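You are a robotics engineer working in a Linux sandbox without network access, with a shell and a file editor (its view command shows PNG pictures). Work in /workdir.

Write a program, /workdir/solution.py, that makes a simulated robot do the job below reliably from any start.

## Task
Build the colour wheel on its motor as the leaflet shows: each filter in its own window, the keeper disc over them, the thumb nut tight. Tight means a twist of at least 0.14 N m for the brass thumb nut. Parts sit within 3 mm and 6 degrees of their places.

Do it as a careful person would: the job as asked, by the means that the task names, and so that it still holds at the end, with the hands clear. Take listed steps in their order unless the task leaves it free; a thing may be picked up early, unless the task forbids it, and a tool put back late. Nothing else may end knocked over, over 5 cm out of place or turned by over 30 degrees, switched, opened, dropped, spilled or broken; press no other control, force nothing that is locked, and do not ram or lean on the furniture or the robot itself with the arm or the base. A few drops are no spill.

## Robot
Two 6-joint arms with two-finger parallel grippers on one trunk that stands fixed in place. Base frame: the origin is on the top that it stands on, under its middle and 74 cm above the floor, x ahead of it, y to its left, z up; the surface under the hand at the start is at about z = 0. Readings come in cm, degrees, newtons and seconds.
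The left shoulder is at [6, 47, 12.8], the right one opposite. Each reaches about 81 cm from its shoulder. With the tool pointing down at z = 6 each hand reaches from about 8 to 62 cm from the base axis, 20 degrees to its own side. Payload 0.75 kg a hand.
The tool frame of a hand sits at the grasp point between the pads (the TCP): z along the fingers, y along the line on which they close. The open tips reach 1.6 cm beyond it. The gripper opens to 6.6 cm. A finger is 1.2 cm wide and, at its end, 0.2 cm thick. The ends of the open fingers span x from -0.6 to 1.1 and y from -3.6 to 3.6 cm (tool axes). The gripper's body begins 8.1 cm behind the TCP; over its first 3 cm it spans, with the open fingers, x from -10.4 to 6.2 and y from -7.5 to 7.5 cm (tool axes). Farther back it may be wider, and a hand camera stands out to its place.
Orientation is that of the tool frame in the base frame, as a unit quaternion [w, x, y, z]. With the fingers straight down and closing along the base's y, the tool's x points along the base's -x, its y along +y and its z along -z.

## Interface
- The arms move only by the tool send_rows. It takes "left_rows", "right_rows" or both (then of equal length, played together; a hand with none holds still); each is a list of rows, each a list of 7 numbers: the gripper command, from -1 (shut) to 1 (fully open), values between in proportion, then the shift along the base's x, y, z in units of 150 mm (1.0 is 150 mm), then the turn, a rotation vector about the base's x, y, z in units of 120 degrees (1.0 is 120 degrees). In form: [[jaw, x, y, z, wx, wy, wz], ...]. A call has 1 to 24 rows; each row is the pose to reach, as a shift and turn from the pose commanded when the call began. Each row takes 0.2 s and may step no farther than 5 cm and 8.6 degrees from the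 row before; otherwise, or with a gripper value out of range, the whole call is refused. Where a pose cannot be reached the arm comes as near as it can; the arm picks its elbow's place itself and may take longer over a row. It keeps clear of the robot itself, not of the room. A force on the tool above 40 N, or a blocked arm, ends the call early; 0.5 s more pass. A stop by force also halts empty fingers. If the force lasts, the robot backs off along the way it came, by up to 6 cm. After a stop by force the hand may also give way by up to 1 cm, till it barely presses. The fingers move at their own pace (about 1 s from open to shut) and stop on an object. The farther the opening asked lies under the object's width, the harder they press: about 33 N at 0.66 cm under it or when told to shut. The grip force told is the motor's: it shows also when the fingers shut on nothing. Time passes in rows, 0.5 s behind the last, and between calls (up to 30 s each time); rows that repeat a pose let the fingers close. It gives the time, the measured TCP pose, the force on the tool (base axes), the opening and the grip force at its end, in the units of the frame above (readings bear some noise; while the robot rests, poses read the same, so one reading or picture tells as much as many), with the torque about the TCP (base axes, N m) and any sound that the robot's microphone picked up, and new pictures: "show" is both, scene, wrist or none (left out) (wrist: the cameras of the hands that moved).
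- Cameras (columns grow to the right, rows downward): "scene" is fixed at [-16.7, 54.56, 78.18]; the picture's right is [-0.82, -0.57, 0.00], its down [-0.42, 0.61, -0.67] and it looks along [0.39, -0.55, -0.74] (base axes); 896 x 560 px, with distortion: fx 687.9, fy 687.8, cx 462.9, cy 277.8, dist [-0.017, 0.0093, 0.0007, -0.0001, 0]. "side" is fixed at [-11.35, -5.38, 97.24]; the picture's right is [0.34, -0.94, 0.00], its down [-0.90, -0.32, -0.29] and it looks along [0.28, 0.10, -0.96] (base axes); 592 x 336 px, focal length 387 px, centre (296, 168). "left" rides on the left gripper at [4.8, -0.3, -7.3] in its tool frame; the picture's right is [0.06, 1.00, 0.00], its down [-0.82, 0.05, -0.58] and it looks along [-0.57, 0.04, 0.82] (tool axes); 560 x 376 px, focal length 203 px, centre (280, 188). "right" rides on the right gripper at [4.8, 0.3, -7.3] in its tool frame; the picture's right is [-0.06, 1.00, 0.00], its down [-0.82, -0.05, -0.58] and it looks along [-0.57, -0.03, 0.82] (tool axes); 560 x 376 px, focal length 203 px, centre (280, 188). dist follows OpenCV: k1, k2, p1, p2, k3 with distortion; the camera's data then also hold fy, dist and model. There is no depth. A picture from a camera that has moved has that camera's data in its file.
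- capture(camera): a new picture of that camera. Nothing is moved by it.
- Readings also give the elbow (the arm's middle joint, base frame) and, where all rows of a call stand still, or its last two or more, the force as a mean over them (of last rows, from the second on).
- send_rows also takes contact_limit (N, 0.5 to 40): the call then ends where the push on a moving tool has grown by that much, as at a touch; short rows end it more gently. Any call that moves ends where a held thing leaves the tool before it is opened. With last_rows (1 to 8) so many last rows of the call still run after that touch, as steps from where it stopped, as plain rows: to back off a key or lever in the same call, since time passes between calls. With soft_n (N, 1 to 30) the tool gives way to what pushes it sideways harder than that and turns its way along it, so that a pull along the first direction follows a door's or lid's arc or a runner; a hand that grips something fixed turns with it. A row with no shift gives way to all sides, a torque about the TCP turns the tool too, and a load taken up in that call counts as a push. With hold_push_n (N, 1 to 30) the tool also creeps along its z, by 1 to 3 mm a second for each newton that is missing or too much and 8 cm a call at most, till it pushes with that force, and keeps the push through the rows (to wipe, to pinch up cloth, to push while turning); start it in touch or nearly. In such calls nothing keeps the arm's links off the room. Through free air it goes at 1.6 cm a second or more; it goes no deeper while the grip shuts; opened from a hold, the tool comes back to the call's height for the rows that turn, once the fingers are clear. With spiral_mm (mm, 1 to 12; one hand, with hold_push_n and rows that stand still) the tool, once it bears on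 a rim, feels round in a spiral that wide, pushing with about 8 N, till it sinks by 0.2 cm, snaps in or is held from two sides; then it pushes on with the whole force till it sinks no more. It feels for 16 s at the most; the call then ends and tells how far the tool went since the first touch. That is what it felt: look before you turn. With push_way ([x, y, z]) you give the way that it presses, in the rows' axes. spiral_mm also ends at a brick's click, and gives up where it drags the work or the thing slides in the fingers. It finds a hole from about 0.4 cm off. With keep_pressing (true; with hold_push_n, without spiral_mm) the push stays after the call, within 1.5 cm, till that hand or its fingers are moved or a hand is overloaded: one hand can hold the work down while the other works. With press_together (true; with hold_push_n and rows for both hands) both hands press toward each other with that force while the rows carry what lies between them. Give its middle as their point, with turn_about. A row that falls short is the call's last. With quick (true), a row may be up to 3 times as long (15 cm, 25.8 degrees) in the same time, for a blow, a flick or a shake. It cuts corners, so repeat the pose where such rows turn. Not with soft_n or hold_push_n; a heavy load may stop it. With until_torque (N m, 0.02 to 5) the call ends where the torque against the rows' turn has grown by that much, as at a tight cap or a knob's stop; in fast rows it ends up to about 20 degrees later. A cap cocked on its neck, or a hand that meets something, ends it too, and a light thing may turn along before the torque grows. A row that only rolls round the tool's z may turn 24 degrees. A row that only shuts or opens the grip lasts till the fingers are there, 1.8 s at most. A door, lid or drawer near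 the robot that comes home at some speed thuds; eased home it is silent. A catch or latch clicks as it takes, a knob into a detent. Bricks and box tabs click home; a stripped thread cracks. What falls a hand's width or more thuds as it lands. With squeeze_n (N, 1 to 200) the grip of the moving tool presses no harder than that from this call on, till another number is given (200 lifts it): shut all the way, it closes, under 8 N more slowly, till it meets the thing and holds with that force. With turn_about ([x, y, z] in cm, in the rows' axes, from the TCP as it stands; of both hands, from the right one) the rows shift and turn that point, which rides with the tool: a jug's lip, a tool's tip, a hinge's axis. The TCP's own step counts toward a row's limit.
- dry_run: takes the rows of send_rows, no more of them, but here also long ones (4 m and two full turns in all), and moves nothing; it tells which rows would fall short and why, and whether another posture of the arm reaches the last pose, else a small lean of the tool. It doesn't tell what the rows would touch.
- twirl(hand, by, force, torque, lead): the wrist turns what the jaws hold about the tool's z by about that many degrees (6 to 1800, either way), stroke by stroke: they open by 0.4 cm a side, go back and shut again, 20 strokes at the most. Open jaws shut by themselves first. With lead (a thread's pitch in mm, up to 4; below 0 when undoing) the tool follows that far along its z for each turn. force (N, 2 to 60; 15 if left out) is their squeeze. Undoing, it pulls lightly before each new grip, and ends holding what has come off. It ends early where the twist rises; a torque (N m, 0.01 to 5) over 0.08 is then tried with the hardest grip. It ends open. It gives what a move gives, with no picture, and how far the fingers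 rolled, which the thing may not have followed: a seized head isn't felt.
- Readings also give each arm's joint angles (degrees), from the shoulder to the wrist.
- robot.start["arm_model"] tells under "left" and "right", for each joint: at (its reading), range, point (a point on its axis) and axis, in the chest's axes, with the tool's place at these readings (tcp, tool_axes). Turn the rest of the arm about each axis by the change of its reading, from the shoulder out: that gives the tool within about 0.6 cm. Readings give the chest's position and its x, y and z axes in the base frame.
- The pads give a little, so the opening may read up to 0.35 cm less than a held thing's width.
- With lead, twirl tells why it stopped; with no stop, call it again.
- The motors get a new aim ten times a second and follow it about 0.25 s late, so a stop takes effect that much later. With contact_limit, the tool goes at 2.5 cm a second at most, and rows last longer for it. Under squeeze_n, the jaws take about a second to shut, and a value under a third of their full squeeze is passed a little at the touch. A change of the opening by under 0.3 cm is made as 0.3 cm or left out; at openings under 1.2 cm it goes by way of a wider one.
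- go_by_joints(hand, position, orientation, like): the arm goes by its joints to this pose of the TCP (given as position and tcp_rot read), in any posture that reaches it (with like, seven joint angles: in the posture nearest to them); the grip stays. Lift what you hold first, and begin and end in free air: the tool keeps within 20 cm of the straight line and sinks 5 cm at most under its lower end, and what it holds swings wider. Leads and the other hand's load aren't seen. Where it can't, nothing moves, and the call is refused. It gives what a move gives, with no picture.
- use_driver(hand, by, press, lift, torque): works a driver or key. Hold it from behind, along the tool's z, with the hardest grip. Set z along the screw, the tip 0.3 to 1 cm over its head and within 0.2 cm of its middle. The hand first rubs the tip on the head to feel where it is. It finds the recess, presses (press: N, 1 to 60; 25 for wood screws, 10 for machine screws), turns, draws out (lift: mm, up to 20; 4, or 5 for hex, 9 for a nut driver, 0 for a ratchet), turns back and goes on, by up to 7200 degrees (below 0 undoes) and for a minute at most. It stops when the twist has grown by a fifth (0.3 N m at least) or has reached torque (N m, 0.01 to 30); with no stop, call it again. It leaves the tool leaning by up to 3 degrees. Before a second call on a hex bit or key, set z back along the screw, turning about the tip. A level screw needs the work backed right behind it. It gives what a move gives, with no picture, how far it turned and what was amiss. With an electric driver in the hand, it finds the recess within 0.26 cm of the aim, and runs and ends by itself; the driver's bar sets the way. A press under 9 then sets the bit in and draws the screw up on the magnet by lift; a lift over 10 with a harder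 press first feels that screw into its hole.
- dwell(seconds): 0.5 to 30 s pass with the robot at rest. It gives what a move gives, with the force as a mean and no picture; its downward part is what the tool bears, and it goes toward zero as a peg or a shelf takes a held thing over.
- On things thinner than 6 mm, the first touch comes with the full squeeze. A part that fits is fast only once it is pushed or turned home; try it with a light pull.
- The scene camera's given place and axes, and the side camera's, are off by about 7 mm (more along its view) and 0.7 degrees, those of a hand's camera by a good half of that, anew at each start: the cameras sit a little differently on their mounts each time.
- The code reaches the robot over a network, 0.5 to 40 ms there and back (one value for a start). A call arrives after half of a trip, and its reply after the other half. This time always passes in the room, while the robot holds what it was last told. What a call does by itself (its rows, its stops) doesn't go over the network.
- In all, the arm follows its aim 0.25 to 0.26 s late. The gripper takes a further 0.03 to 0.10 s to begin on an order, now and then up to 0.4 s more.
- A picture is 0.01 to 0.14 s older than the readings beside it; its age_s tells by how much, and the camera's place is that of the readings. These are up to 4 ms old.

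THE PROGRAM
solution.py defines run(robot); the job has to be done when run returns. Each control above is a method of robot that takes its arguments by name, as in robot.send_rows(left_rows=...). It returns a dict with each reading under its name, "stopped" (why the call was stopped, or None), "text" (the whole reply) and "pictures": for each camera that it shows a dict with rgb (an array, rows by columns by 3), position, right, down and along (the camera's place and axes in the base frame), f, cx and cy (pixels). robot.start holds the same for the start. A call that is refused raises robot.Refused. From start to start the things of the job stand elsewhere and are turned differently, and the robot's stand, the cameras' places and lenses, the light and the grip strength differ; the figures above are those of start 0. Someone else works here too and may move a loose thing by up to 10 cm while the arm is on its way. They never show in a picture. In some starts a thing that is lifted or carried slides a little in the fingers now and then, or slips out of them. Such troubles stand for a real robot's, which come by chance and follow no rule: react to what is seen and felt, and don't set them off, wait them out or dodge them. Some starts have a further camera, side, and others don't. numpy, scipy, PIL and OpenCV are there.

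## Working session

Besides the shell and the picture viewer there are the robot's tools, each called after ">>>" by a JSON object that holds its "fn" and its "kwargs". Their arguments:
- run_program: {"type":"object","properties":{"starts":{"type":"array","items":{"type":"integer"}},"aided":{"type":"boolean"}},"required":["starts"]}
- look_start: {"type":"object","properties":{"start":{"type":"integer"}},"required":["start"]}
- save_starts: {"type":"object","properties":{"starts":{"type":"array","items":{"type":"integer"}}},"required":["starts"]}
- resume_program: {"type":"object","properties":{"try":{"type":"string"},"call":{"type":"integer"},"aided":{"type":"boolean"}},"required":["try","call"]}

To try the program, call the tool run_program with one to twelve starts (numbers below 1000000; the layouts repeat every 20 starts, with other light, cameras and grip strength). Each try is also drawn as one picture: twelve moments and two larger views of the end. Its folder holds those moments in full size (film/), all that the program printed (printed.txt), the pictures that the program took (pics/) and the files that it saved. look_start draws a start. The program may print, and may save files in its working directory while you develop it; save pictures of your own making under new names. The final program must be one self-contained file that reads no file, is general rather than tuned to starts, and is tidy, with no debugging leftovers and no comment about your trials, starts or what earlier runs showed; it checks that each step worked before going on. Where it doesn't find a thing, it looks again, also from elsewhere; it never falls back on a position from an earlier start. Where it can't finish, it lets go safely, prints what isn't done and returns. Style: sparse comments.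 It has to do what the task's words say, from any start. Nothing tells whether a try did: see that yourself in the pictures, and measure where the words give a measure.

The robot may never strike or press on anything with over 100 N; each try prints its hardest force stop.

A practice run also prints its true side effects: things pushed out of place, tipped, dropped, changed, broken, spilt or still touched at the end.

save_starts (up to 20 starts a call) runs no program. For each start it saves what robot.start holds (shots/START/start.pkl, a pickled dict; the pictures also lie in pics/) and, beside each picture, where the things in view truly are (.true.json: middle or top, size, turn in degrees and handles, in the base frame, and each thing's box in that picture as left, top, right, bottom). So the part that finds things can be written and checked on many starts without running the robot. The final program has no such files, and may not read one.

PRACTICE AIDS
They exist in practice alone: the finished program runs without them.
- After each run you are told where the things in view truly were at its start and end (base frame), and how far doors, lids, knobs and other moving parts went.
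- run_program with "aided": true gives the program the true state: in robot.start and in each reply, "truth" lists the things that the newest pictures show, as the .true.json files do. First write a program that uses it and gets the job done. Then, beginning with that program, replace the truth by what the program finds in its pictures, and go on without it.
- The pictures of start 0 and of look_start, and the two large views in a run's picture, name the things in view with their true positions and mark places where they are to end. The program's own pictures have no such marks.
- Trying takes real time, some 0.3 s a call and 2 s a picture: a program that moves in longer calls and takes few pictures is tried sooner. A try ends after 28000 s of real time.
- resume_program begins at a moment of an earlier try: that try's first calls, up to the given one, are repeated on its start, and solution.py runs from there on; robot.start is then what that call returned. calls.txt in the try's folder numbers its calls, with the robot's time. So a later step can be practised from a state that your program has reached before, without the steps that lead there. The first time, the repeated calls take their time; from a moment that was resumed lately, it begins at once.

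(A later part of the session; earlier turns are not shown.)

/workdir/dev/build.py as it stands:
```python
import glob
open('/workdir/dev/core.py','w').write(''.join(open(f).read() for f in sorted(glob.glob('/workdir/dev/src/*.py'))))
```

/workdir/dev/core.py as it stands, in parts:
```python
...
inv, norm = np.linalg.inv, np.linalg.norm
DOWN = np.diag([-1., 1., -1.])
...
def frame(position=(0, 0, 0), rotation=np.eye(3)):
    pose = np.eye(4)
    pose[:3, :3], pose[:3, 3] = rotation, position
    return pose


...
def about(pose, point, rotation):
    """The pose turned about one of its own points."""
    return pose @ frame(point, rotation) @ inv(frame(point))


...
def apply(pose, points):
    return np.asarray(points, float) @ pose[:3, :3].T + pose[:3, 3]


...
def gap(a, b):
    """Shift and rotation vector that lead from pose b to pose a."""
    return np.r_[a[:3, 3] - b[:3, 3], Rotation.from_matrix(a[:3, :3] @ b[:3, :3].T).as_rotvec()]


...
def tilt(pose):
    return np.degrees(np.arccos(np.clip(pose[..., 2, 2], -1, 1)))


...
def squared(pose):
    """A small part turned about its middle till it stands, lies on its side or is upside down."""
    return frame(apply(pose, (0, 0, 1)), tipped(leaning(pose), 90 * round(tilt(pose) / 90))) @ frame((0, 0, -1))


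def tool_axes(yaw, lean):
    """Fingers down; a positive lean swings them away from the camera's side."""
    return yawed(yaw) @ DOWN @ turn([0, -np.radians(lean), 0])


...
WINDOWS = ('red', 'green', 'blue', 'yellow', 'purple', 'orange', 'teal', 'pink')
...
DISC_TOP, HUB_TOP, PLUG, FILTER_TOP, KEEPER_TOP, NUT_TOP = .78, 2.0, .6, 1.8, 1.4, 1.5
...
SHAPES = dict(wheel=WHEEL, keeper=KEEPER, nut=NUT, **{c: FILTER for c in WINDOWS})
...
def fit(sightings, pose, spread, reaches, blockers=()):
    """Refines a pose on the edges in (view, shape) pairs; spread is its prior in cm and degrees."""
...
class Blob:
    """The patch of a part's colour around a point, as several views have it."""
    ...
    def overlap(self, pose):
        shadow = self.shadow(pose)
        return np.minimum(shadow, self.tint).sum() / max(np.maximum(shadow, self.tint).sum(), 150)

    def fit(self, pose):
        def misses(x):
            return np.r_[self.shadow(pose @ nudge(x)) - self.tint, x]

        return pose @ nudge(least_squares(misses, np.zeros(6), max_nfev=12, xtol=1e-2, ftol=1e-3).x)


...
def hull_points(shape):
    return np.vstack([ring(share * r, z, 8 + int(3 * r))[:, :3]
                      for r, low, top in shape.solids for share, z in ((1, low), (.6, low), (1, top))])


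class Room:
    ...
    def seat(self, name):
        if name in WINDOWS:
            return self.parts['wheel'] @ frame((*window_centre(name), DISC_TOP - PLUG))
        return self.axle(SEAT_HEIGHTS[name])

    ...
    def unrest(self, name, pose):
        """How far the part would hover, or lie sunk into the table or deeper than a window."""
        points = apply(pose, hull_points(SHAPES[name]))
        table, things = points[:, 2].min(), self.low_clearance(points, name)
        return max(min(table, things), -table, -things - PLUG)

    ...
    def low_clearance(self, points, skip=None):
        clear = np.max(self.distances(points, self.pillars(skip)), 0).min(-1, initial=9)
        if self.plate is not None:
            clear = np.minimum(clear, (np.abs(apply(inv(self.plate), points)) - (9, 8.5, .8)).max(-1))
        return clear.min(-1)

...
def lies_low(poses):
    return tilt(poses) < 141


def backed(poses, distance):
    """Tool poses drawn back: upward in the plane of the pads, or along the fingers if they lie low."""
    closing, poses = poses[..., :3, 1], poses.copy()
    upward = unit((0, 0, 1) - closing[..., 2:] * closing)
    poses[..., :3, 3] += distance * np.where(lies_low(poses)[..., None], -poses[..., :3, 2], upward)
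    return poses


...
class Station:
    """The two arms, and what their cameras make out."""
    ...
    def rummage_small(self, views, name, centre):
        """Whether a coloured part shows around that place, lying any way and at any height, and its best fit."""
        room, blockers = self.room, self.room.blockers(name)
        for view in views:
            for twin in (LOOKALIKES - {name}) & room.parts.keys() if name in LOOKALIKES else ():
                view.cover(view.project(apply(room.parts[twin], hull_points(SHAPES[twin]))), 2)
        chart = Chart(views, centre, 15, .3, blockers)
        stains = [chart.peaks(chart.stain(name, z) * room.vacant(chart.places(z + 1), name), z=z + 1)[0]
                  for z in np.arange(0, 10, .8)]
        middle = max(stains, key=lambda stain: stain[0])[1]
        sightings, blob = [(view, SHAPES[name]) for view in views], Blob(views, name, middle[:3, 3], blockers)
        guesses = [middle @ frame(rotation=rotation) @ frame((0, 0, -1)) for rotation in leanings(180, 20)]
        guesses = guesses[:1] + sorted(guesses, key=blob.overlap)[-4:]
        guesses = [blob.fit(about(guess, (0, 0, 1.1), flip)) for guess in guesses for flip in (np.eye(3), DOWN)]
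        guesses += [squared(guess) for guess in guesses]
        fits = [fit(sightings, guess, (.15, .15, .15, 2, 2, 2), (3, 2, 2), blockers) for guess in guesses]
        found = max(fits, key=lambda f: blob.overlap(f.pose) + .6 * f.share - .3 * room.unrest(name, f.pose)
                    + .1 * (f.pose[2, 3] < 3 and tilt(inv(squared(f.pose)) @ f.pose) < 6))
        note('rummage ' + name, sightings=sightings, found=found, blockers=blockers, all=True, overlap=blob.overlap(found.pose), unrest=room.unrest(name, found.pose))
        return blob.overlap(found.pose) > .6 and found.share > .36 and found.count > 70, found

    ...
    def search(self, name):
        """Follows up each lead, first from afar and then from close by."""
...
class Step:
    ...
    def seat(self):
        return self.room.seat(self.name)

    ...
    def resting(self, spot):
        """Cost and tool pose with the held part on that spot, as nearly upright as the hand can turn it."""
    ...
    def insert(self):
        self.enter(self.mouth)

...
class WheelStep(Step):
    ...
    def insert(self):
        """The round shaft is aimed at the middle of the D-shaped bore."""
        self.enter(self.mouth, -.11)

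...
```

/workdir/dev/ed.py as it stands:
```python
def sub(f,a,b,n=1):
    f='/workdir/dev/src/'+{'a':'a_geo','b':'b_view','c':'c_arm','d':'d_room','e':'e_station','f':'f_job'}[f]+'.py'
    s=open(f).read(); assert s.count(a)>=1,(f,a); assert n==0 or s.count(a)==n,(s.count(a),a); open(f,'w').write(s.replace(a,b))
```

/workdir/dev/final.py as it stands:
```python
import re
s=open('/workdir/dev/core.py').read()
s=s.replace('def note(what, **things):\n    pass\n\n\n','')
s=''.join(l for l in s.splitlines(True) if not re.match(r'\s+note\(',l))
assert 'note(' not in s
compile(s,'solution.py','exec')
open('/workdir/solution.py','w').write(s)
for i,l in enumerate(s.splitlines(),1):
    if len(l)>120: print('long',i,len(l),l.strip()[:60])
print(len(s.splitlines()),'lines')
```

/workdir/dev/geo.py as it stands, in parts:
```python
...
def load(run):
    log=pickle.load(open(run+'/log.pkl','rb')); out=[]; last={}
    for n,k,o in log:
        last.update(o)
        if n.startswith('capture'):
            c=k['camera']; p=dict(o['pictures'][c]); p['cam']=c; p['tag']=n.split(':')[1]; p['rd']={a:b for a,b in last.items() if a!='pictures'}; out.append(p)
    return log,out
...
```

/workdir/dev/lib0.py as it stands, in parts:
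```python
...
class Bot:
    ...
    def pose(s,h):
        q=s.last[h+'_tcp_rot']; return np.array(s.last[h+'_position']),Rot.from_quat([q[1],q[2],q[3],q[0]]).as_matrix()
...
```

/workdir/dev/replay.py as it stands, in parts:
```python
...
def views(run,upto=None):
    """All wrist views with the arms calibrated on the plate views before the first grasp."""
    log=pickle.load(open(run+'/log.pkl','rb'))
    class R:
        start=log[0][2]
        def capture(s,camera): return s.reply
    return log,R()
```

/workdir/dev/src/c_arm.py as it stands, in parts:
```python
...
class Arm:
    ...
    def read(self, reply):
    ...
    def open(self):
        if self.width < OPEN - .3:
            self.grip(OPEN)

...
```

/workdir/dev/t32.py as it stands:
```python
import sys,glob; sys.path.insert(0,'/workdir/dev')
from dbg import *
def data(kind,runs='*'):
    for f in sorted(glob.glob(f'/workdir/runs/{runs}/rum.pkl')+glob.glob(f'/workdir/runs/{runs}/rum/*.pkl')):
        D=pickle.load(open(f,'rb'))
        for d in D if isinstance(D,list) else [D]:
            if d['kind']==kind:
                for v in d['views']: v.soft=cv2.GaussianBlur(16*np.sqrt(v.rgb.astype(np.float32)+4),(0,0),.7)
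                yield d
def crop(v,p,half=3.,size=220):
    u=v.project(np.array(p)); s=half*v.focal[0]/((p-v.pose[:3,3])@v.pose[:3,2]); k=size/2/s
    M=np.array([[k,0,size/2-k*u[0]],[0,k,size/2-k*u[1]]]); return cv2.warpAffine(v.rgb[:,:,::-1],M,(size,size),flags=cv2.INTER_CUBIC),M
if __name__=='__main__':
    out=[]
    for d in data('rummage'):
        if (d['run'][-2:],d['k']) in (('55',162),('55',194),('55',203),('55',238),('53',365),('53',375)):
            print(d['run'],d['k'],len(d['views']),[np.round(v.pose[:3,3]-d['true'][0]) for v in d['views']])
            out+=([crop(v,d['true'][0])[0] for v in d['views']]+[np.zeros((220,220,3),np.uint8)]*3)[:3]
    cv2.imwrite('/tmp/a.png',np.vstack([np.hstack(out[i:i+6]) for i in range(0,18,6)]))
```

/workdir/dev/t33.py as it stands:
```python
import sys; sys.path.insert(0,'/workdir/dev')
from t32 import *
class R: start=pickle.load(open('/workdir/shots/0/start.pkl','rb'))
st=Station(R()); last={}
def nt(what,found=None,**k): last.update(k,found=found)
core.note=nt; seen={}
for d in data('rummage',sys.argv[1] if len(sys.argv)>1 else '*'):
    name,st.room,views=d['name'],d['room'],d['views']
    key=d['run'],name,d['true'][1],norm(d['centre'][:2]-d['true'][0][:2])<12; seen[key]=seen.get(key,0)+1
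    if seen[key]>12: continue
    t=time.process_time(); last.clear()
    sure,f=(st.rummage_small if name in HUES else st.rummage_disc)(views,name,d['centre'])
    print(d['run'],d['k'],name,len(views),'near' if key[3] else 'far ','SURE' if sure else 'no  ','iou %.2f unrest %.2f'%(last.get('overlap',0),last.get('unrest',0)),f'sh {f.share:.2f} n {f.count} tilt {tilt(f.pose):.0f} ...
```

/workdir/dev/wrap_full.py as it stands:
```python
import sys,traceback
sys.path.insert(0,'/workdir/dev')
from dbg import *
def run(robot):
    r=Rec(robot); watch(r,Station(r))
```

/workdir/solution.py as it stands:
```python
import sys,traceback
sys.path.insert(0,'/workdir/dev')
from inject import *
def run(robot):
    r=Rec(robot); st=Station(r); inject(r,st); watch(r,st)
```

```bash
cd /workdir/dev; ls ../runs | tail -30; (timeout 550 python t33.py '038_start127' > /tmp/before127.txt); cat /tmp/before127.txt | cut -c1-150; cat dbg.py | head -80
```

```text
028_start116
028_start117
028_start118
028_start119
029_start115
030_start115
031_start120
031_start121
031_start122
032_start130
032_start131
032_start132
032_start133
032_start134
032_start135
032_start136
032_start137
032_start138
032_start139
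033_start123
033_start124
033_start125
034_start124
035_start125
036_start125
037_start130
038_start126
038_start127
038_start128
038_start129
038_start127 95 wheel 3 near SURE iou 0.00 unrest 0.00 sh 0.88 n 638 tilt 4/4 err [0.04 0.11 0.11] 14.0s
038_start127 102 wheel 6 near SURE iou 0.00 unrest 0.00 sh 0.82 n 1339 tilt 4/4 err [0.06 0.08 0.11] 27.7s
038_start127 159 yellow 3 near SURE iou 0.89 unrest 0.01 sh 0.77 n 262 tilt 3/0 err [0.05 0.05 0.06] 4.2s
038_start127 166 yellow 6 near SURE iou 0.91 unrest 0.06 sh 0.81 n 545 tilt 1/0 err [-0.   -0.    0.08] 8.0s
038_start127 216 blue 3 near SURE iou 0.94 unrest 0.11 sh 0.88 n 287 tilt 1/0 err [ 0.   -0.05  0.13] 4.0s
038_start127 223 blue 6 near SURE iou 0.95 unrest 0.12 sh 0.89 n 586 tilt 1/0 err [ 0.02 -0.06  0.14] 8.5s
038_start127 272 green 3 far  SURE iou 0.93 unrest 0.04 sh 0.91 n 153 tilt 1/0 err [-0.02 -0.03  0.06] 3.6s
038_start127 279 green 6 near SURE iou 0.94 unrest 0.12 sh 0.87 n 434 tilt 0/0 err [ 0.04 -0.04  0.13] 8.0s
038_start127 331 red 3 near SURE iou 0.90 unrest -0.00 sh 0.60 n 216 tilt 174/165 err [ 0.04 -0.06  0.03] 4.9s
038_start127 338 red 6 near SURE iou 0.91 unrest 0.05 sh 0.69 n 494 tilt 161/165 err [ 0.03 -0.02  0.1 ] 8.8s
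038_start127 367 red 3 near SURE iou 0.92 unrest 0.06 sh 0.94 n 312 tilt 2/0 err [0.11 0.09 0.1 ] 4.6s
038_start127 374 red 6 near SURE iou 0.92 unrest 0.13 sh 0.85 n 560 tilt 2/0 err [0.08 0.05 0.17] 8.6s
038_start127 423 pink 3 near SURE iou 0.88 unrest -0.24 sh 0.75 n 198 tilt 4/180 err [ 0.06  0.03 -0.41] 3.9s
038_start127 430 pink 6 near SURE iou 0.89 unrest -0.25 sh 0.72 n 386 tilt 1/180 err [-0.02  0.03 -0.44] 8.4s
038_start127 488 teal 3 near SURE iou 0.91 unrest 0.00 sh 0.92 n 308 tilt 2/0 err [0.07 0.06 0.12] 4.3s
038_start127 495 teal 6 near SURE iou 0.92 unrest -0.04 sh 0.92 n 610 tilt 1/0 err [0.   0.05 0.09] 8.1s
038_start127 548 orange 3 near SURE iou 0.91 unrest 0.06 sh 0.87 n 285 tilt 2/4 err [ 0.01 -0.1   0.11] 4.3s
038_start127 555 orange 6 near SURE iou 0.91 unrest 0.12 sh 0.85 n 559 tilt 4/4 err [ 0.05 -0.06  0.12] 8.3s
038_start127 606 purple 3 near SURE iou 0.95 unrest 0.02 sh 0.82 n 252 tilt 1/0 err [ 0.03 -0.08  0.04] 4.4s
038_start127 613 purple 6 near SURE iou 0.95 unrest 0.09 sh 0.80 n 507 tilt 1/0 err [ 0.02 -0.04  0.1 ] 9.1s
038_start127 664 pink 3 near SURE iou 0.92 unrest -0.28 sh 0.75 n 229 tilt 0/180 err [ 0.01  0.07 -0.46] 4.3s
038_start127 671 pink 6 near SURE iou 0.91 unrest -0.28 sh 0.75 n 462 tilt 1/180 err [-0.02  0.05 -0.45] 8.0s
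038_start127 720 keeper 3 near SURE iou 0.00 unrest 0.00 sh 0.70 n 208 tilt 48/49 err [0.02 0.01 0.1 ] 17.8s
038_start127 727 keeper 6 near SURE iou 0.00 unrest 0.00 sh 0.73 n 457 tilt 48/49 err [ 0.02 -0.01  0.11] 34.6s
038_start127 776 nut 3 near SURE iou 0.85 unrest 0.06 sh 0.89 n 227 tilt 1/0 err [ 0.04 -0.01  0.03] 5.1s
038_start127 783 nut 6 near SURE iou 0.84 unrest 0.08 sh 0.85 n 434 tilt 3/0 err [ 0.06 -0.02  0.08] 8.5s
import sys,time,pickle,traceback,cv2,numpy as np
import core
from core import *
np.set_printoptions(precision=2,suppress=True,linewidth=170)
class Rec:
    def __init__(s,r): s._r=r; s.start=r.start; s.Refused=r.Refused; s.log=[('start',{},r.start)]; s.truth={t['name']:t for t in r.start.get('truth',[])}
    def __getattr__(s,n):
        f=getattr(s._r,n)
        def g(**k):
            o=f(**k); s.log.append((n,k,o))
            for t in o.get('truth',[]): s.truth[t['name']]=t
            if o.get('stopped'): print('   STOP',len(s.log)-1,n,o['stopped'])
            return o
        return g
    def save(s): pickle.dump(s.log,open('log.pkl','wb'))
NAMES={'wheel':'filter wheel','keeper':'keeper disc','nut':'brass thumb nut',**{c:c+' filter' for c in WINDOWS}}
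def tpose(t): return flat(t['centre'][0],t['centre'][1],t['yaw']+90,t['foot_top_z'][0])
def draw(view,shape,found,sc=2,blockers=()):
    im=view.rgb[:,:,::-1].astype(np.float32); im=255*(im/255)**.7
    im[view.free==0]=im[view.free==0]*.8+(50,0,0)
    im=cv2.resize(im.clip(0,255).astype(np.uint8),None,fx=sc,fy=sc,interpolation=cv2.INTER_CUBIC)
    P=apply(found.pose,shape.edges[:,:3]); ok=view.frames(P)&view.sees(P,solids_of(shape,found.pose)+list(blockers)); uv=view.project(P)
    for i,u in enumerate(uv):
        if ok[i]: cv2.circle(im,(int(round((u[0]+.5)*sc*16-8)),int(round((u[1]+.5)*sc*16-8))),14,(0,255,0) if i in found.hits else (0,0,255),-1,cv2.LINE_AA,4)
    return im
def tcentre(room,T,name):
    """true centre, tilt and yaw in the working frame"""
    B=room.plate@inv(tpose(T['motor plate'] if 'plate0' not in T else T['plate0'])); t=T[NAMES[name]]
    return apply(B,t['centre']),t.get('tilt'),wrap(t['yaw']+90+heading(B))
MID=dict(wheel=1.,keeper=.7,nut=.75)
class Noter:
    count=0
    def __init__(s,robot,station,pics=True): s.robot,s.station,s.pics=robot,station,pics; core.note=s; s.hook=None
    def __call__(s,what,sightings=None,found=None,blockers=(),all=False,step=None,**k):
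        n=len(s.robot.log)-1; nm=what.split()[-1]; T=s.robot.truth; room=s.station.room
        txt=' '.join(f'{a}={np.round(np.float64(b),2) if not isinstance(b,(str,type(None))) else b}' for a,b in k.items())
        if found is not None:
            txt=f'share {found.share:.2f} n {found.count} at {apply(found.pose,(0,0,MID.get(nm,.9) if nm in NAMES else 0))} yaw {heading(found.pose):.1f} tilt {tilt(found.pose):.1f} '+txt
            s.count+=1
            if s.pics:
                ims=[draw(v,sh,fit([(v,sh)],found.pose,[1e-4]*6,(2,),blockers) if len(sightings)>1 else found,blockers=blockers) for v,sh in (sightings if all else sightings[-1:])]
                for i,im in enumerate(ims): cv2.imwrite(f'f{n:03d}_{s.count}{"abcdefghijklmnop"[i] if all else ""}_{what.replace(" ","_")}.jpg',im,[1,88])
        if nm in NAMES and NAMES[nm] in T and 'motor plate' in T and room.plate is not None and not what.startswith('plan'):
            c,t,y=tcentre(room,T,nm); txt+=f' TRUE {c} yaw {y:.0f} tilt {t}'
        open('notes.txt','a').write(f'[{n}] {what}: {txt}\n')
        if s.hook: s.hook(what,step)
def load_views(run):
    fixed,V,T,err=pickle.load(open(run+'/views.pkl','rb'))
    for v in V: v.soft=cv2.GaussianBlur(16*np.sqrt(v.rgb.astype(np.float32)+4),(0,0),.7)
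    return [View(p,camera_pose(p)) for p in fixed],V,T
def leaf_truth(T): return tpose(T['colour wheel leaflet'])@frame((-9.65,0,0))
def dump(st,name='job.pkl'):
    pickle.dump(dict(room=st.room,arms=[{k:v for k,v in a.__dict__.items() if k!='robot'} for a in st.arms]),open(name,'wb'))
def restore(st,name,robot):
    d=pickle.load(open(name,'rb')); st.room=d['room']
    for k,v in (('base',np.eye(4)),('mounted',set())): st.room.__dict__.setdefault(k,v)
    for a,s in zip(st.arms,d['arms']): a.__dict__.update(s); a.read(robot.start)
def resumed(r,run,k,job):
    """Station for resume_program at call k of a run; r is a Rec."""
    log=pickle.load(open(f'/workdir/runs/{run}/log.pkl','rb')); r.start=log[0][2]; st=Station(r)
    r.start={a:b for e in log[:k+1] for a,b in e[2].items()}; restore(st,f'/workdir/runs/{run}/{job}',r)
    r.truth.update({t['name']:t for e in log[:k+1] for t in e[2].get('truth',[])})
    return st
def watch(r,st,pics=True,body=None):
    N=Noter(r,st,pics)
    def hook(what,step):
        k=len(r.log)-1
        if what.startswith('plan'): dump(st,f'job{k}.pkl')
        if what.startswith('trouble'):
            dump(st,f'job{k}.pkl'); r.capture(camera='scene'); nm=what.split()[-1]
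            if NAMES[nm] in r.truth and 'motor plate' in r.truth:
                c,t,y=tcentre(st.room,r.truth,nm); print('   at',k,'true',c,'tilt',t)
    N.hook=hook; keep=core.Station; core.Station=lambda robot:st
    try: (body or (lambda:core.run(r)))()
    except Trouble as e: print('TROUBLE',e)
    except Exception: print(traceback.format_exc()[-900:])
    finally: core.Station=keep; r.save(); dump(st); print('calls',len(r.log),'cpu',round(time.process_time()))
```

```bash
cd /workdir/dev; cat > /tmp/e.py <<'EOF'
import sys; sys.path.insert(0,'/workdir/dev')
from ed import sub
sub('d','''        """How far the part would hover, or lie sunk into the table or deeper than a window."""
        points = apply(pose, hull_points(SHAPES[name]))
        table, things = points[:, 2].min(), self.low_clearance(points, name)
        return max(min(table, things), -table, -things - PLUG)
''','''        """How far the part would hover, or lie sunk into something other than a window or the shaft."""
        points = apply(pose, hull_points(SHAPES[name]))
        clear = min(points[:, 2].min(), self.low_clearance(points, name))
        sockets = [self.seat(other) for other in (*WINDOWS, 'nut') if 'wheel' in self.mounted]
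        return max(clear, -clear - PLUG * any(norm(gap(seat, pose)[:2]) < .6 for seat in sockets), 0)
''')
EOF
python /tmp/e.py; python build.py; (timeout 570 python t33.py '038_start127' | grep -v "wheel\|keeper" | cut -c1-150) & (timeout 570 python t33.py '03[13]_start12*' > /tmp/after.txt); wait;  grep -v "wheel\|keeper" /tmp/after.txt | awk '{print}' | cut -c8-130 | head -70
```

```text
038_start127 159 yellow 3 near SURE iou 0.89 unrest 0.01 sh 0.77 n 262 tilt 3/0 err [0.05 0.05 0.06] 4.5s
038_start127 166 yellow 6 near SURE iou 0.91 unrest 0.06 sh 0.81 n 545 tilt 1/0 err [-0.   -0.    0.08] 8.7s
038_start127 216 blue 3 near SURE iou 0.94 unrest 0.11 sh 0.88 n 287 tilt 1/0 err [ 0.   -0.05  0.13] 4.4s
038_start127 223 blue 6 near SURE iou 0.95 unrest 0.12 sh 0.89 n 586 tilt 1/0 err [ 0.02 -0.06  0.14] 9.6s
038_start127 272 green 3 far  SURE iou 0.93 unrest 0.04 sh 0.91 n 153 tilt 1/0 err [-0.02 -0.03  0.06] 3.7s
038_start127 279 green 6 near SURE iou 0.94 unrest 0.12 sh 0.87 n 434 tilt 0/0 err [ 0.04 -0.04  0.13] 8.8s
038_start127 331 red 3 near SURE iou 0.90 unrest 0.00 sh 0.60 n 216 tilt 174/165 err [ 0.04 -0.06  0.03] 4.9s
038_start127 338 red 6 near SURE iou 0.91 unrest 0.05 sh 0.69 n 494 tilt 161/165 err [ 0.03 -0.02  0.1 ] 10.4s
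038_start127 367 red 3 near SURE iou 0.92 unrest 0.06 sh 0.94 n 312 tilt 2/0 err [0.11 0.09 0.1 ] 5.0s
038_start127 374 red 6 near SURE iou 0.92 unrest 0.13 sh 0.85 n 560 tilt 2/0 err [0.08 0.05 0.17] 9.4s
038_start127 423 pink 3 near SURE iou 0.88 unrest 0.03 sh 0.72 n 182 tilt 177/180 err [0.02 0.03 0.13] 5.1s
038_start127 430 pink 6 near SURE iou 0.89 unrest 0.00 sh 0.60 n 320 tilt 180/180 err [-0.03  0.03  0.12] 8.9s
038_start127 488 teal 3 near SURE iou 0.91 unrest 0.00 sh 0.92 n 308 tilt 2/0 err [0.07 0.06 0.12] 4.4s
038_start127 495 teal 6 near SURE iou 0.92 unrest 0.04 sh 0.92 n 610 tilt 1/0 err [0.   0.05 0.09] 8.1s
038_start127 548 orange 3 near SURE iou 0.91 unrest 0.06 sh 0.87 n 285 tilt 2/4 err [ 0.01 -0.1   0.11] 4.5s
038_start127 555 orange 6 near SURE iou 0.91 unrest 0.12 sh 0.85 n 559 tilt 4/4 err [ 0.05 -0.06  0.12] 8.5s
038_start127 606 purple 3 near SURE iou 0.95 unrest 0.02 sh 0.82 n 252 tilt 1/0 err [ 0.03 -0.08  0.04] 4.5s
038_start127 613 purple 6 near SURE iou 0.95 unrest 0.09 sh 0.80 n 507 tilt 1/0 err [ 0.02 -0.04  0.1 ] 9.1s
038_start127 664 pink 3 near SURE iou 0.92 unrest 0.00 sh 0.75 n 229 tilt 0/180 err [ 0.01  0.07 -0.46] 4.6s
038_start127 671 pink 6 near SURE iou 0.91 unrest 0.00 sh 0.75 n 462 tilt 1/180 err [-0.02  0.05 -0.45] 8.9s
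038_start127 776 nut 3 near SURE iou 0.85 unrest 0.06 sh 0.89 n 227 tilt 1/0 err [ 0.04 -0.01  0.03] 4.8s
038_start127 783 nut 6 near SURE iou 0.84 unrest 0.08 sh 0.85 n 434 tilt 3/0 err [ 0.06 -0.02  0.08] 8.9s
```

```bash
cd /workdir/dev; (python -u t33.py '031_start12*' > /tmp/after1.txt 2>&1 &) ; (python -u t33.py '033_start12*' > /tmp/after2.txt 2>&1 &); sleep 575; wc -l /tmp/after1.txt /tmp/after2.txt
```

```text
   54 /tmp/after1.txt
   53 /tmp/after2.txt
  107 total
```

```bash
cd /workdir/dev; sleep 200; pgrep -f t33.py; cat /tmp/after1.txt /tmp/after2.txt | python -c "
import sys,re
n=0
for l in sys.stdin:
    m=re.search(r'tilt (\d+)/(\d+) err \[(.*)\]',l)
    if not m: print(l.strip()[:150]); continue
    e=[abs(float(x)) for x in m[3].split()]; n+=1
    if abs(int(m[1])-int(m[2]))>20 or max(e)>.35 or 'SURE' not in l: print(l.strip()[4:140])
print(n)
"
```

```text
10204
start120 412 pink 3 near SURE iou 0.91 unrest 0.59 sh 0.71 n 235 tilt 4/180 err [ 0.07 -0.14 -0.51] 5.0s
start121 823 keeper 3 near no   iou 0.00 unrest 0.00 sh 0.29 n 82 tilt 79/7 err [-4.49 -2.76  2.9 ] 18.7s
start123 146 yellow 3 near SURE iou 0.89 unrest 0.31 sh 0.51 n 140 tilt 5/129 err [ 0.07 -0.26 -0.63] 4.5s
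start123 153 yellow 6 near SURE iou 0.90 unrest 0.49 sh 0.41 n 232 tilt 6/129 err [ 0.01 -0.27 -0.53] 8.7s
start123 164 yellow 3 near SURE iou 0.89 unrest 0.39 sh 0.47 n 157 tilt 175/129 err [-0.01 -0.25 -0.01] 4.5s
start125 560 orange 3 far  no   iou 0.25 unrest 3.24 sh 0.27 n 66 tilt 66/0 err [-13.62   1.19   8.66] 4.6s
143
```

```bash
cd /workdir/dev; pkill -f t33.py; cat > t47.py <<'EOF'
import sys; sys.path.insert(0,'/workdir/dev')
from t32 import *
class R: start=pickle.load(open('/workdir/shots/0/start.pkl','rb'))
st=Station(R()); last={}
def nt(what,found=None,**k): last.update(k,found=found)
core.note=nt
for pat,ks in (('031_start120',(412,)),('033_start123',(146,153,164))):
  for d in data('rummage',pat):
    if d['k'] not in ks: continue
    name,st.room,views=d['name'],d['room'],d['views']; room=st.room
    sure,f=st.rummage_small(views,name,d['centre'])
    blockers=room.blockers(name); blob=Blob(views,name,apply(f.pose,(0,0,1)),blockers); S=[(v,SHAPES[name]) for v in views]
    print(d['k'],d['true'],'plate',room.plate[:3,3])
    for g in (f,fit(S,about(f.pose,(0,0,1.2),DOWN),(.15,.15,.15,2,2,2),(3,2,2),blockers)):
        print('   iou %.2f sh %.2f unrest %.2f tilt %.0f'%(blob.overlap(g.pose),g.share,room.unrest(name,g.pose),tilt(g.pose)),apply(g.pose,(0,0,.9))-d['true'][0])
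    cv2.imwrite(f'/tmp/c{d["k"]}.png',np.hstack([crop(v,d['true'][0])[0] for v in views[:3]]))
cv2.imwrite('a.png',np.vstack([cv2.imread(f'/tmp/c{k}.png') for k in (412,146)]))
EOF
python t47.py
```

```text
412 (array([16.83, -5.39,  0.9 ]), 180, np.float64(-51.88147289902085)) plate [21.01  6.55  0.  ]
   iou 0.91 sh 0.71 unrest 0.59 tilt 4 [ 0.07 -0.14 -0.51]
   iou 0.90 sh 0.58 unrest 0.22 tilt 178 [ 0.08 -0.14 -0.17]
146 (array([25.51, -9.42,  1.8 ]), 129, np.float64(120.25823396071706)) plate [16.56  0.44  0.  ]
   iou 0.89 sh 0.51 unrest 0.31 tilt 5 [ 0.07 -0.26 -0.63]
   iou 0.88 sh 0.44 unrest 0.31 tilt 172 [ 0.03 -0.27 -0.08]
153 (array([25.51, -9.42,  1.8 ]), 129, np.float64(120.25823396071706)) plate [16.56  0.44  0.  ]
   iou 0.90 sh 0.41 unrest 0.49 tilt 6 [ 0.01 -0.27 -0.53]
   iou 0.89 sh 0.40 unrest 0.53 tilt 167 [-0.03 -0.27 -0.07]
164 (array([25.51, -9.42,  1.8 ]), 129, np.float64(120.25823396071706)) plate [16.56  0.44  0.  ]
   iou 0.89 sh 0.47 unrest 0.39 tilt 175 [-0.01 -0.25 -0.01]
   iou 0.89 sh 0.39 unrest 0.45 tilt 9 [ 0.06 -0.29 -0.65]
```

View /workdir/dev/a.png

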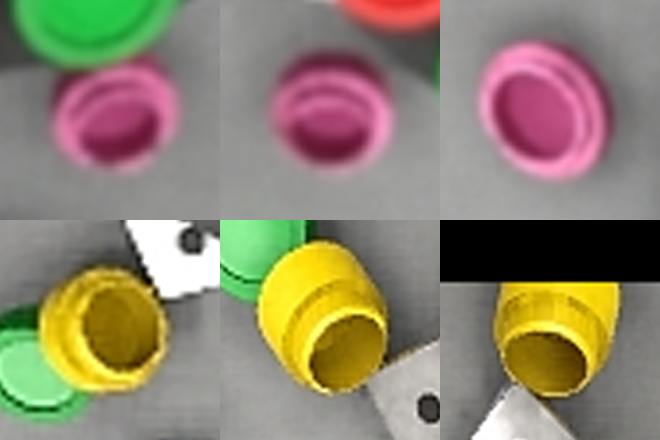

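```bash
cd /workdir/dev; cat > /tmp/e.py <<'EOF'
import sys; sys.path.insert(0,'/workdir/dev')
from ed import sub
sub('e','''        room, blockers = self.room, self.room.blockers(name)
        for view in views:
            for twin''','''        def refined(guess):
            return fit(sightings, guess, (.15, .15, .15, 2, 2, 2), (3, 2, 2), blockers)

        def rank(f):
            level = f.pose[2, 3] < 3 and tilt(inv(squared(f.pose)) @ f.pose) < 6
            return blob.overlap(f.pose) + .6 * f.share - .3 * room.unrest(name, f.pose) + .1 * level

        room, blockers = self.room, self.room.blockers(name)
        for view in views:
            for twin''')
sub('e','''        guesses += [squared(guess) for guess in guesses]
        fits = [fit(sightings, guess, (.15, .15, .15, 2, 2, 2), (3, 2, 2), blockers) for guess in guesses]
        found = max(fits, key=lambda f: blob.overlap(f.pose) + .6 * f.share - .3 * room.unrest(name, f.pose)
                    + .1 * (f.pose[2, 3] < 3 and tilt(inv(squared(f.pose)) @ f.pose) < 6))
''','''        found = max(map(refined, guesses + [squared(guess) for guess in guesses]), key=rank)
        waist = 0, 0, np.mean(SHAPES[name].solids[0][1:])
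        found = max(found, refined(about(found.pose, waist, DOWN)), key=rank)
''')
EOF
python /tmp/e.py; python build.py; python t47.py | head -4; (python -u t33.py '031_start12*' > /tmp/after1.txt 2>&1 &) ; (python -u t33.py '038_start12[69]' > /tmp/after2.txt 2>&1 &); sleep 500
```

```text
412 (array([16.83, -5.39,  0.9 ]), 180, np.float64(-51.88147289902085)) plate [21.01  6.55  0.  ]
   iou 0.90 sh 0.58 unrest 0.22 tilt 178 [ 0.08 -0.14 -0.17]
   iou 0.91 sh 0.68 unrest 0.68 tilt 3 [ 0.09 -0.16 -0.62]
146 (array([25.51, -9.42,  1.8 ]), 129, np.float64(120.25823396071706)) plate [16.56  0.44  0.  ]
```

```bash
cd /workdir/dev; sleep 300; pgrep -f t33.py; cat /tmp/after1.txt /tmp/after2.txt | python -c "
import sys,re
n=0
for l in sys.stdin:
    m=re.search(r'tilt (\d+)/(\d+) err \[(.*)\]',l)
    if not m: print(l.strip()[:150]); continue
    e=[abs(float(x)) for x in m[3].split()]; n+=1
    if abs(int(m[1])-int(m[2]))>20 or max(e)>.35 or 'SURE' not in l: print(l.strip()[4:140])
print(n)
"
```

```text
start121 823 keeper 3 near no   iou 0.00 unrest 0.00 sh 0.29 n 82 tilt 79/7 err [-4.49 -2.76  2.9 ] 19.1s
start126 474 teal 3 far  no   iou 0.00 unrest 0.05 sh 0.31 n 108 tilt 62/90 err [19.42 36.07  6.47] 5.7s
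start126 481 teal 6 far  no   iou 0.12 unrest 7.90 sh 0.21 n 64 tilt 72/90 err [10.6  18.35  8.46] 9.1s
start126 495 teal 6 far  no   iou 0.08 unrest 7.76 sh 0.28 n 181 tilt 18/90 err [33.41 26.5   8.78] 8.5s
start129 349 green 3 far  SURE iou 0.84 unrest 0.43 sh 0.48 n 160 tilt 178/180 err [ 0.15 -0.17 -0.36] 4.8s
start129 569 teal 3 near SURE iou 0.89 unrest 0.07 sh 0.62 n 205 tilt 152/29 err [0.14 0.18 0.36] 5.0s
start129 576 teal 6 near SURE iou 0.90 unrest 0.06 sh 0.60 n 401 tilt 153/29 err [0.08 0.23 0.46] 9.5s
120
```

```bash
cd /workdir/dev; grep -n "rummage teal" ../runs/038_start129/notes.txt | cut -c1-200; sed -i "s/for pat,ks in .*:/for pat,ks in (('038_start129',(569,576)),):/; s/for k in (412,146)/for k in (569,576)/" t47.py; python t47.py
```

```text
243:[569] rummage teal: share 0.53 n 164 at [34.11  5.5   6.5 ] yaw -3.0 tilt 28.4 overlap=0.88 unrest=-0.23 TRUE [33.9   5.64  6.7 ] yaw -139 tilt 29
245:[576] rummage teal: share 0.54 n 336 at [33.98  5.64  6.53] yaw 0.4 tilt 20.6 overlap=0.9 unrest=-0.06 TRUE [33.9   5.64  6.7 ] yaw -139 tilt 29
569 (array([33.9 ,  5.64,  6.7 ]), 29, np.float64(-138.69841461630648)) plate [30.71  5.22  0.  ]
   iou 0.88 sh 0.62 unrest 0.07 tilt 152 [0.14 0.18 0.36]
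   iou 0.87 sh 0.63 unrest 0.00 tilt 28 [ 0.08 -0.04 -0.04]
576 (array([33.9 ,  5.64,  6.7 ]), 29, np.float64(-138.69841461630648)) plate [30.71  5.22  0.  ]
   iou 0.89 sh 0.60 unrest 0.06 tilt 153 [0.08 0.23 0.46]
   iou 0.89 sh 0.70 unrest 0.03 tilt 28 [-0.   -0.03 -0.05]
```

View /workdir/dev/a.png

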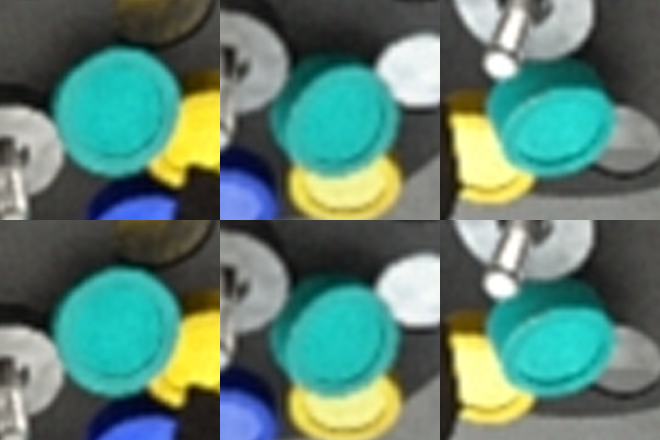

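```bash
cd /workdir/dev; cat > /tmp/e.py <<'EOF'
import sys; sys.path.insert(0,'/workdir/dev')
from ed import sub
sub('e','''        found = max(map(refined, guesses + [squared(guess) for guess in guesses]), key=rank)
        waist = 0, 0, np.mean(SHAPES[name].solids[0][1:])
        found = max(found, refined(about(found.pose, waist, DOWN)), key=rank)
''','''        fits = [max(map(refined, guesses + [squared(guess) for guess in guesses]), key=rank)]
        for _ in range(3):
            fits.append(refined(about(fits[-1].pose, (0, 0, np.mean(SHAPES[name].solids[0][1:])), DOWN)))
        found = max(fits, key=rank)
''')
EOF
python /tmp/e.py; python build.py; python t47.py; grep -n "lies_low" core.py; cp wrap_full.py ../solution.py
```

```text
569 (array([33.9 ,  5.64,  6.7 ]), 29, np.float64(-138.69841461630648)) plate [30.71  5.22  0.  ]
   iou 0.87 sh 0.63 unrest 0.00 tilt 28 [ 0.08 -0.04 -0.04]
   iou 0.88 sh 0.62 unrest 0.03 tilt 150 [0.13 0.17 0.36]
576 (array([33.9 ,  5.64,  6.7 ]), 29, np.float64(-138.69841461630648)) plate [30.71  5.22  0.  ]
   iou 0.89 sh 0.70 unrest 0.03 tilt 28 [-0.   -0.03 -0.05]
   iou 0.90 sh 0.59 unrest 0.04 tilt 151 [0.07 0.22 0.44]
969:def lies_low(poses):
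977:    poses[..., :3, 3] += distance * np.where(lies_low(poses)[..., None], -poses[..., :3, 2], upward)
```

```bash
cd /workdir/dev; cat > /tmp/e.py <<'EOF'
import sys; sys.path.insert(0,'/workdir/dev')
from ed import sub
sub('d','''def lies_low(poses):
    return tilt(poses) < 141


''','')
sub('d','''np.where(lies_low(poses)[..., None], -poses[..., :3, 2], upward)''','''np.where(tilt(poses)[..., None] < 141, -poses[..., :3, 2], upward)''')
sub('f','''        cost, goal = min((self.resting(spot) for spot in spots), key=lambda option: option[0])
''','''        cost, goal = min(map(self.resting, spots), key=lambda option: option[0], default=(np.inf, np.eye(4)))
''')
EOF
python /tmp/e.py; python build.py; python final.py
cat > lint.py <<'EOF'
import ast,re,sys
src=open('/workdir/solution.py').read(); tree=ast.parse(src)
words=re.findall(r'[A-Za-z_]\w*',src)
from collections import Counter
C=Counter(words)
for n in ast.walk(tree):
    if isinstance(n,(ast.FunctionDef,ast.ClassDef)) and C[n.name]<2 and not n.name.startswith('__'): print('unused def',n.name)
    if isinstance(n,ast.FunctionDef):
        st={x.id for x in ast.walk(n) if isinstance(x,ast.Name) and isinstance(x.ctx,ast.Store)}|{a.arg for a in n.args.args}
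        ld={x.id for x in ast.walk(n) if isinstance(x,ast.Name) and isinstance(x.ctx,ast.Load)}
        u=st-ld-{'_','self'}
        if u: print('unused in',n.name,u)
    if isinstance(n,(ast.Import,ast.ImportFrom)):
        for a in n.names:
            if C[a.asname or a.name]<2: print('unused import',a.name)
    if isinstance(n,ast.Attribute) and isinstance(n.ctx,ast.Store) and C[n.attr]<2: print('unused attr',n.attr)
for n in tree.body:
    if isinstance(n,ast.Assign):
        for x in ast.walk(n):
            if isinstance(x,ast.Name) and isinstance(x.ctx,ast.Store) and C[x.id]<2: print('unused const',x.id)
EOF
python lint.py; python -c "
import numpy as np,sys; sys.path.insert(0,'/workdir'); import solution as s
print(s.backed(s.frame((1,2,3),s.tool_axes(10,50)),2)[:3,3], s.backed(np.array([s.frame((1,2,3),s.tool_axes(10,5))]*2),2)[:,:3,3])"
```

```text
1673 lines
unused def run
unused in sight_seat {'blockers', 'views'}
[-0.50881301  1.73395556  4.28557522] [[1. 2. 5.]
 [1. 2. 5.]]
```

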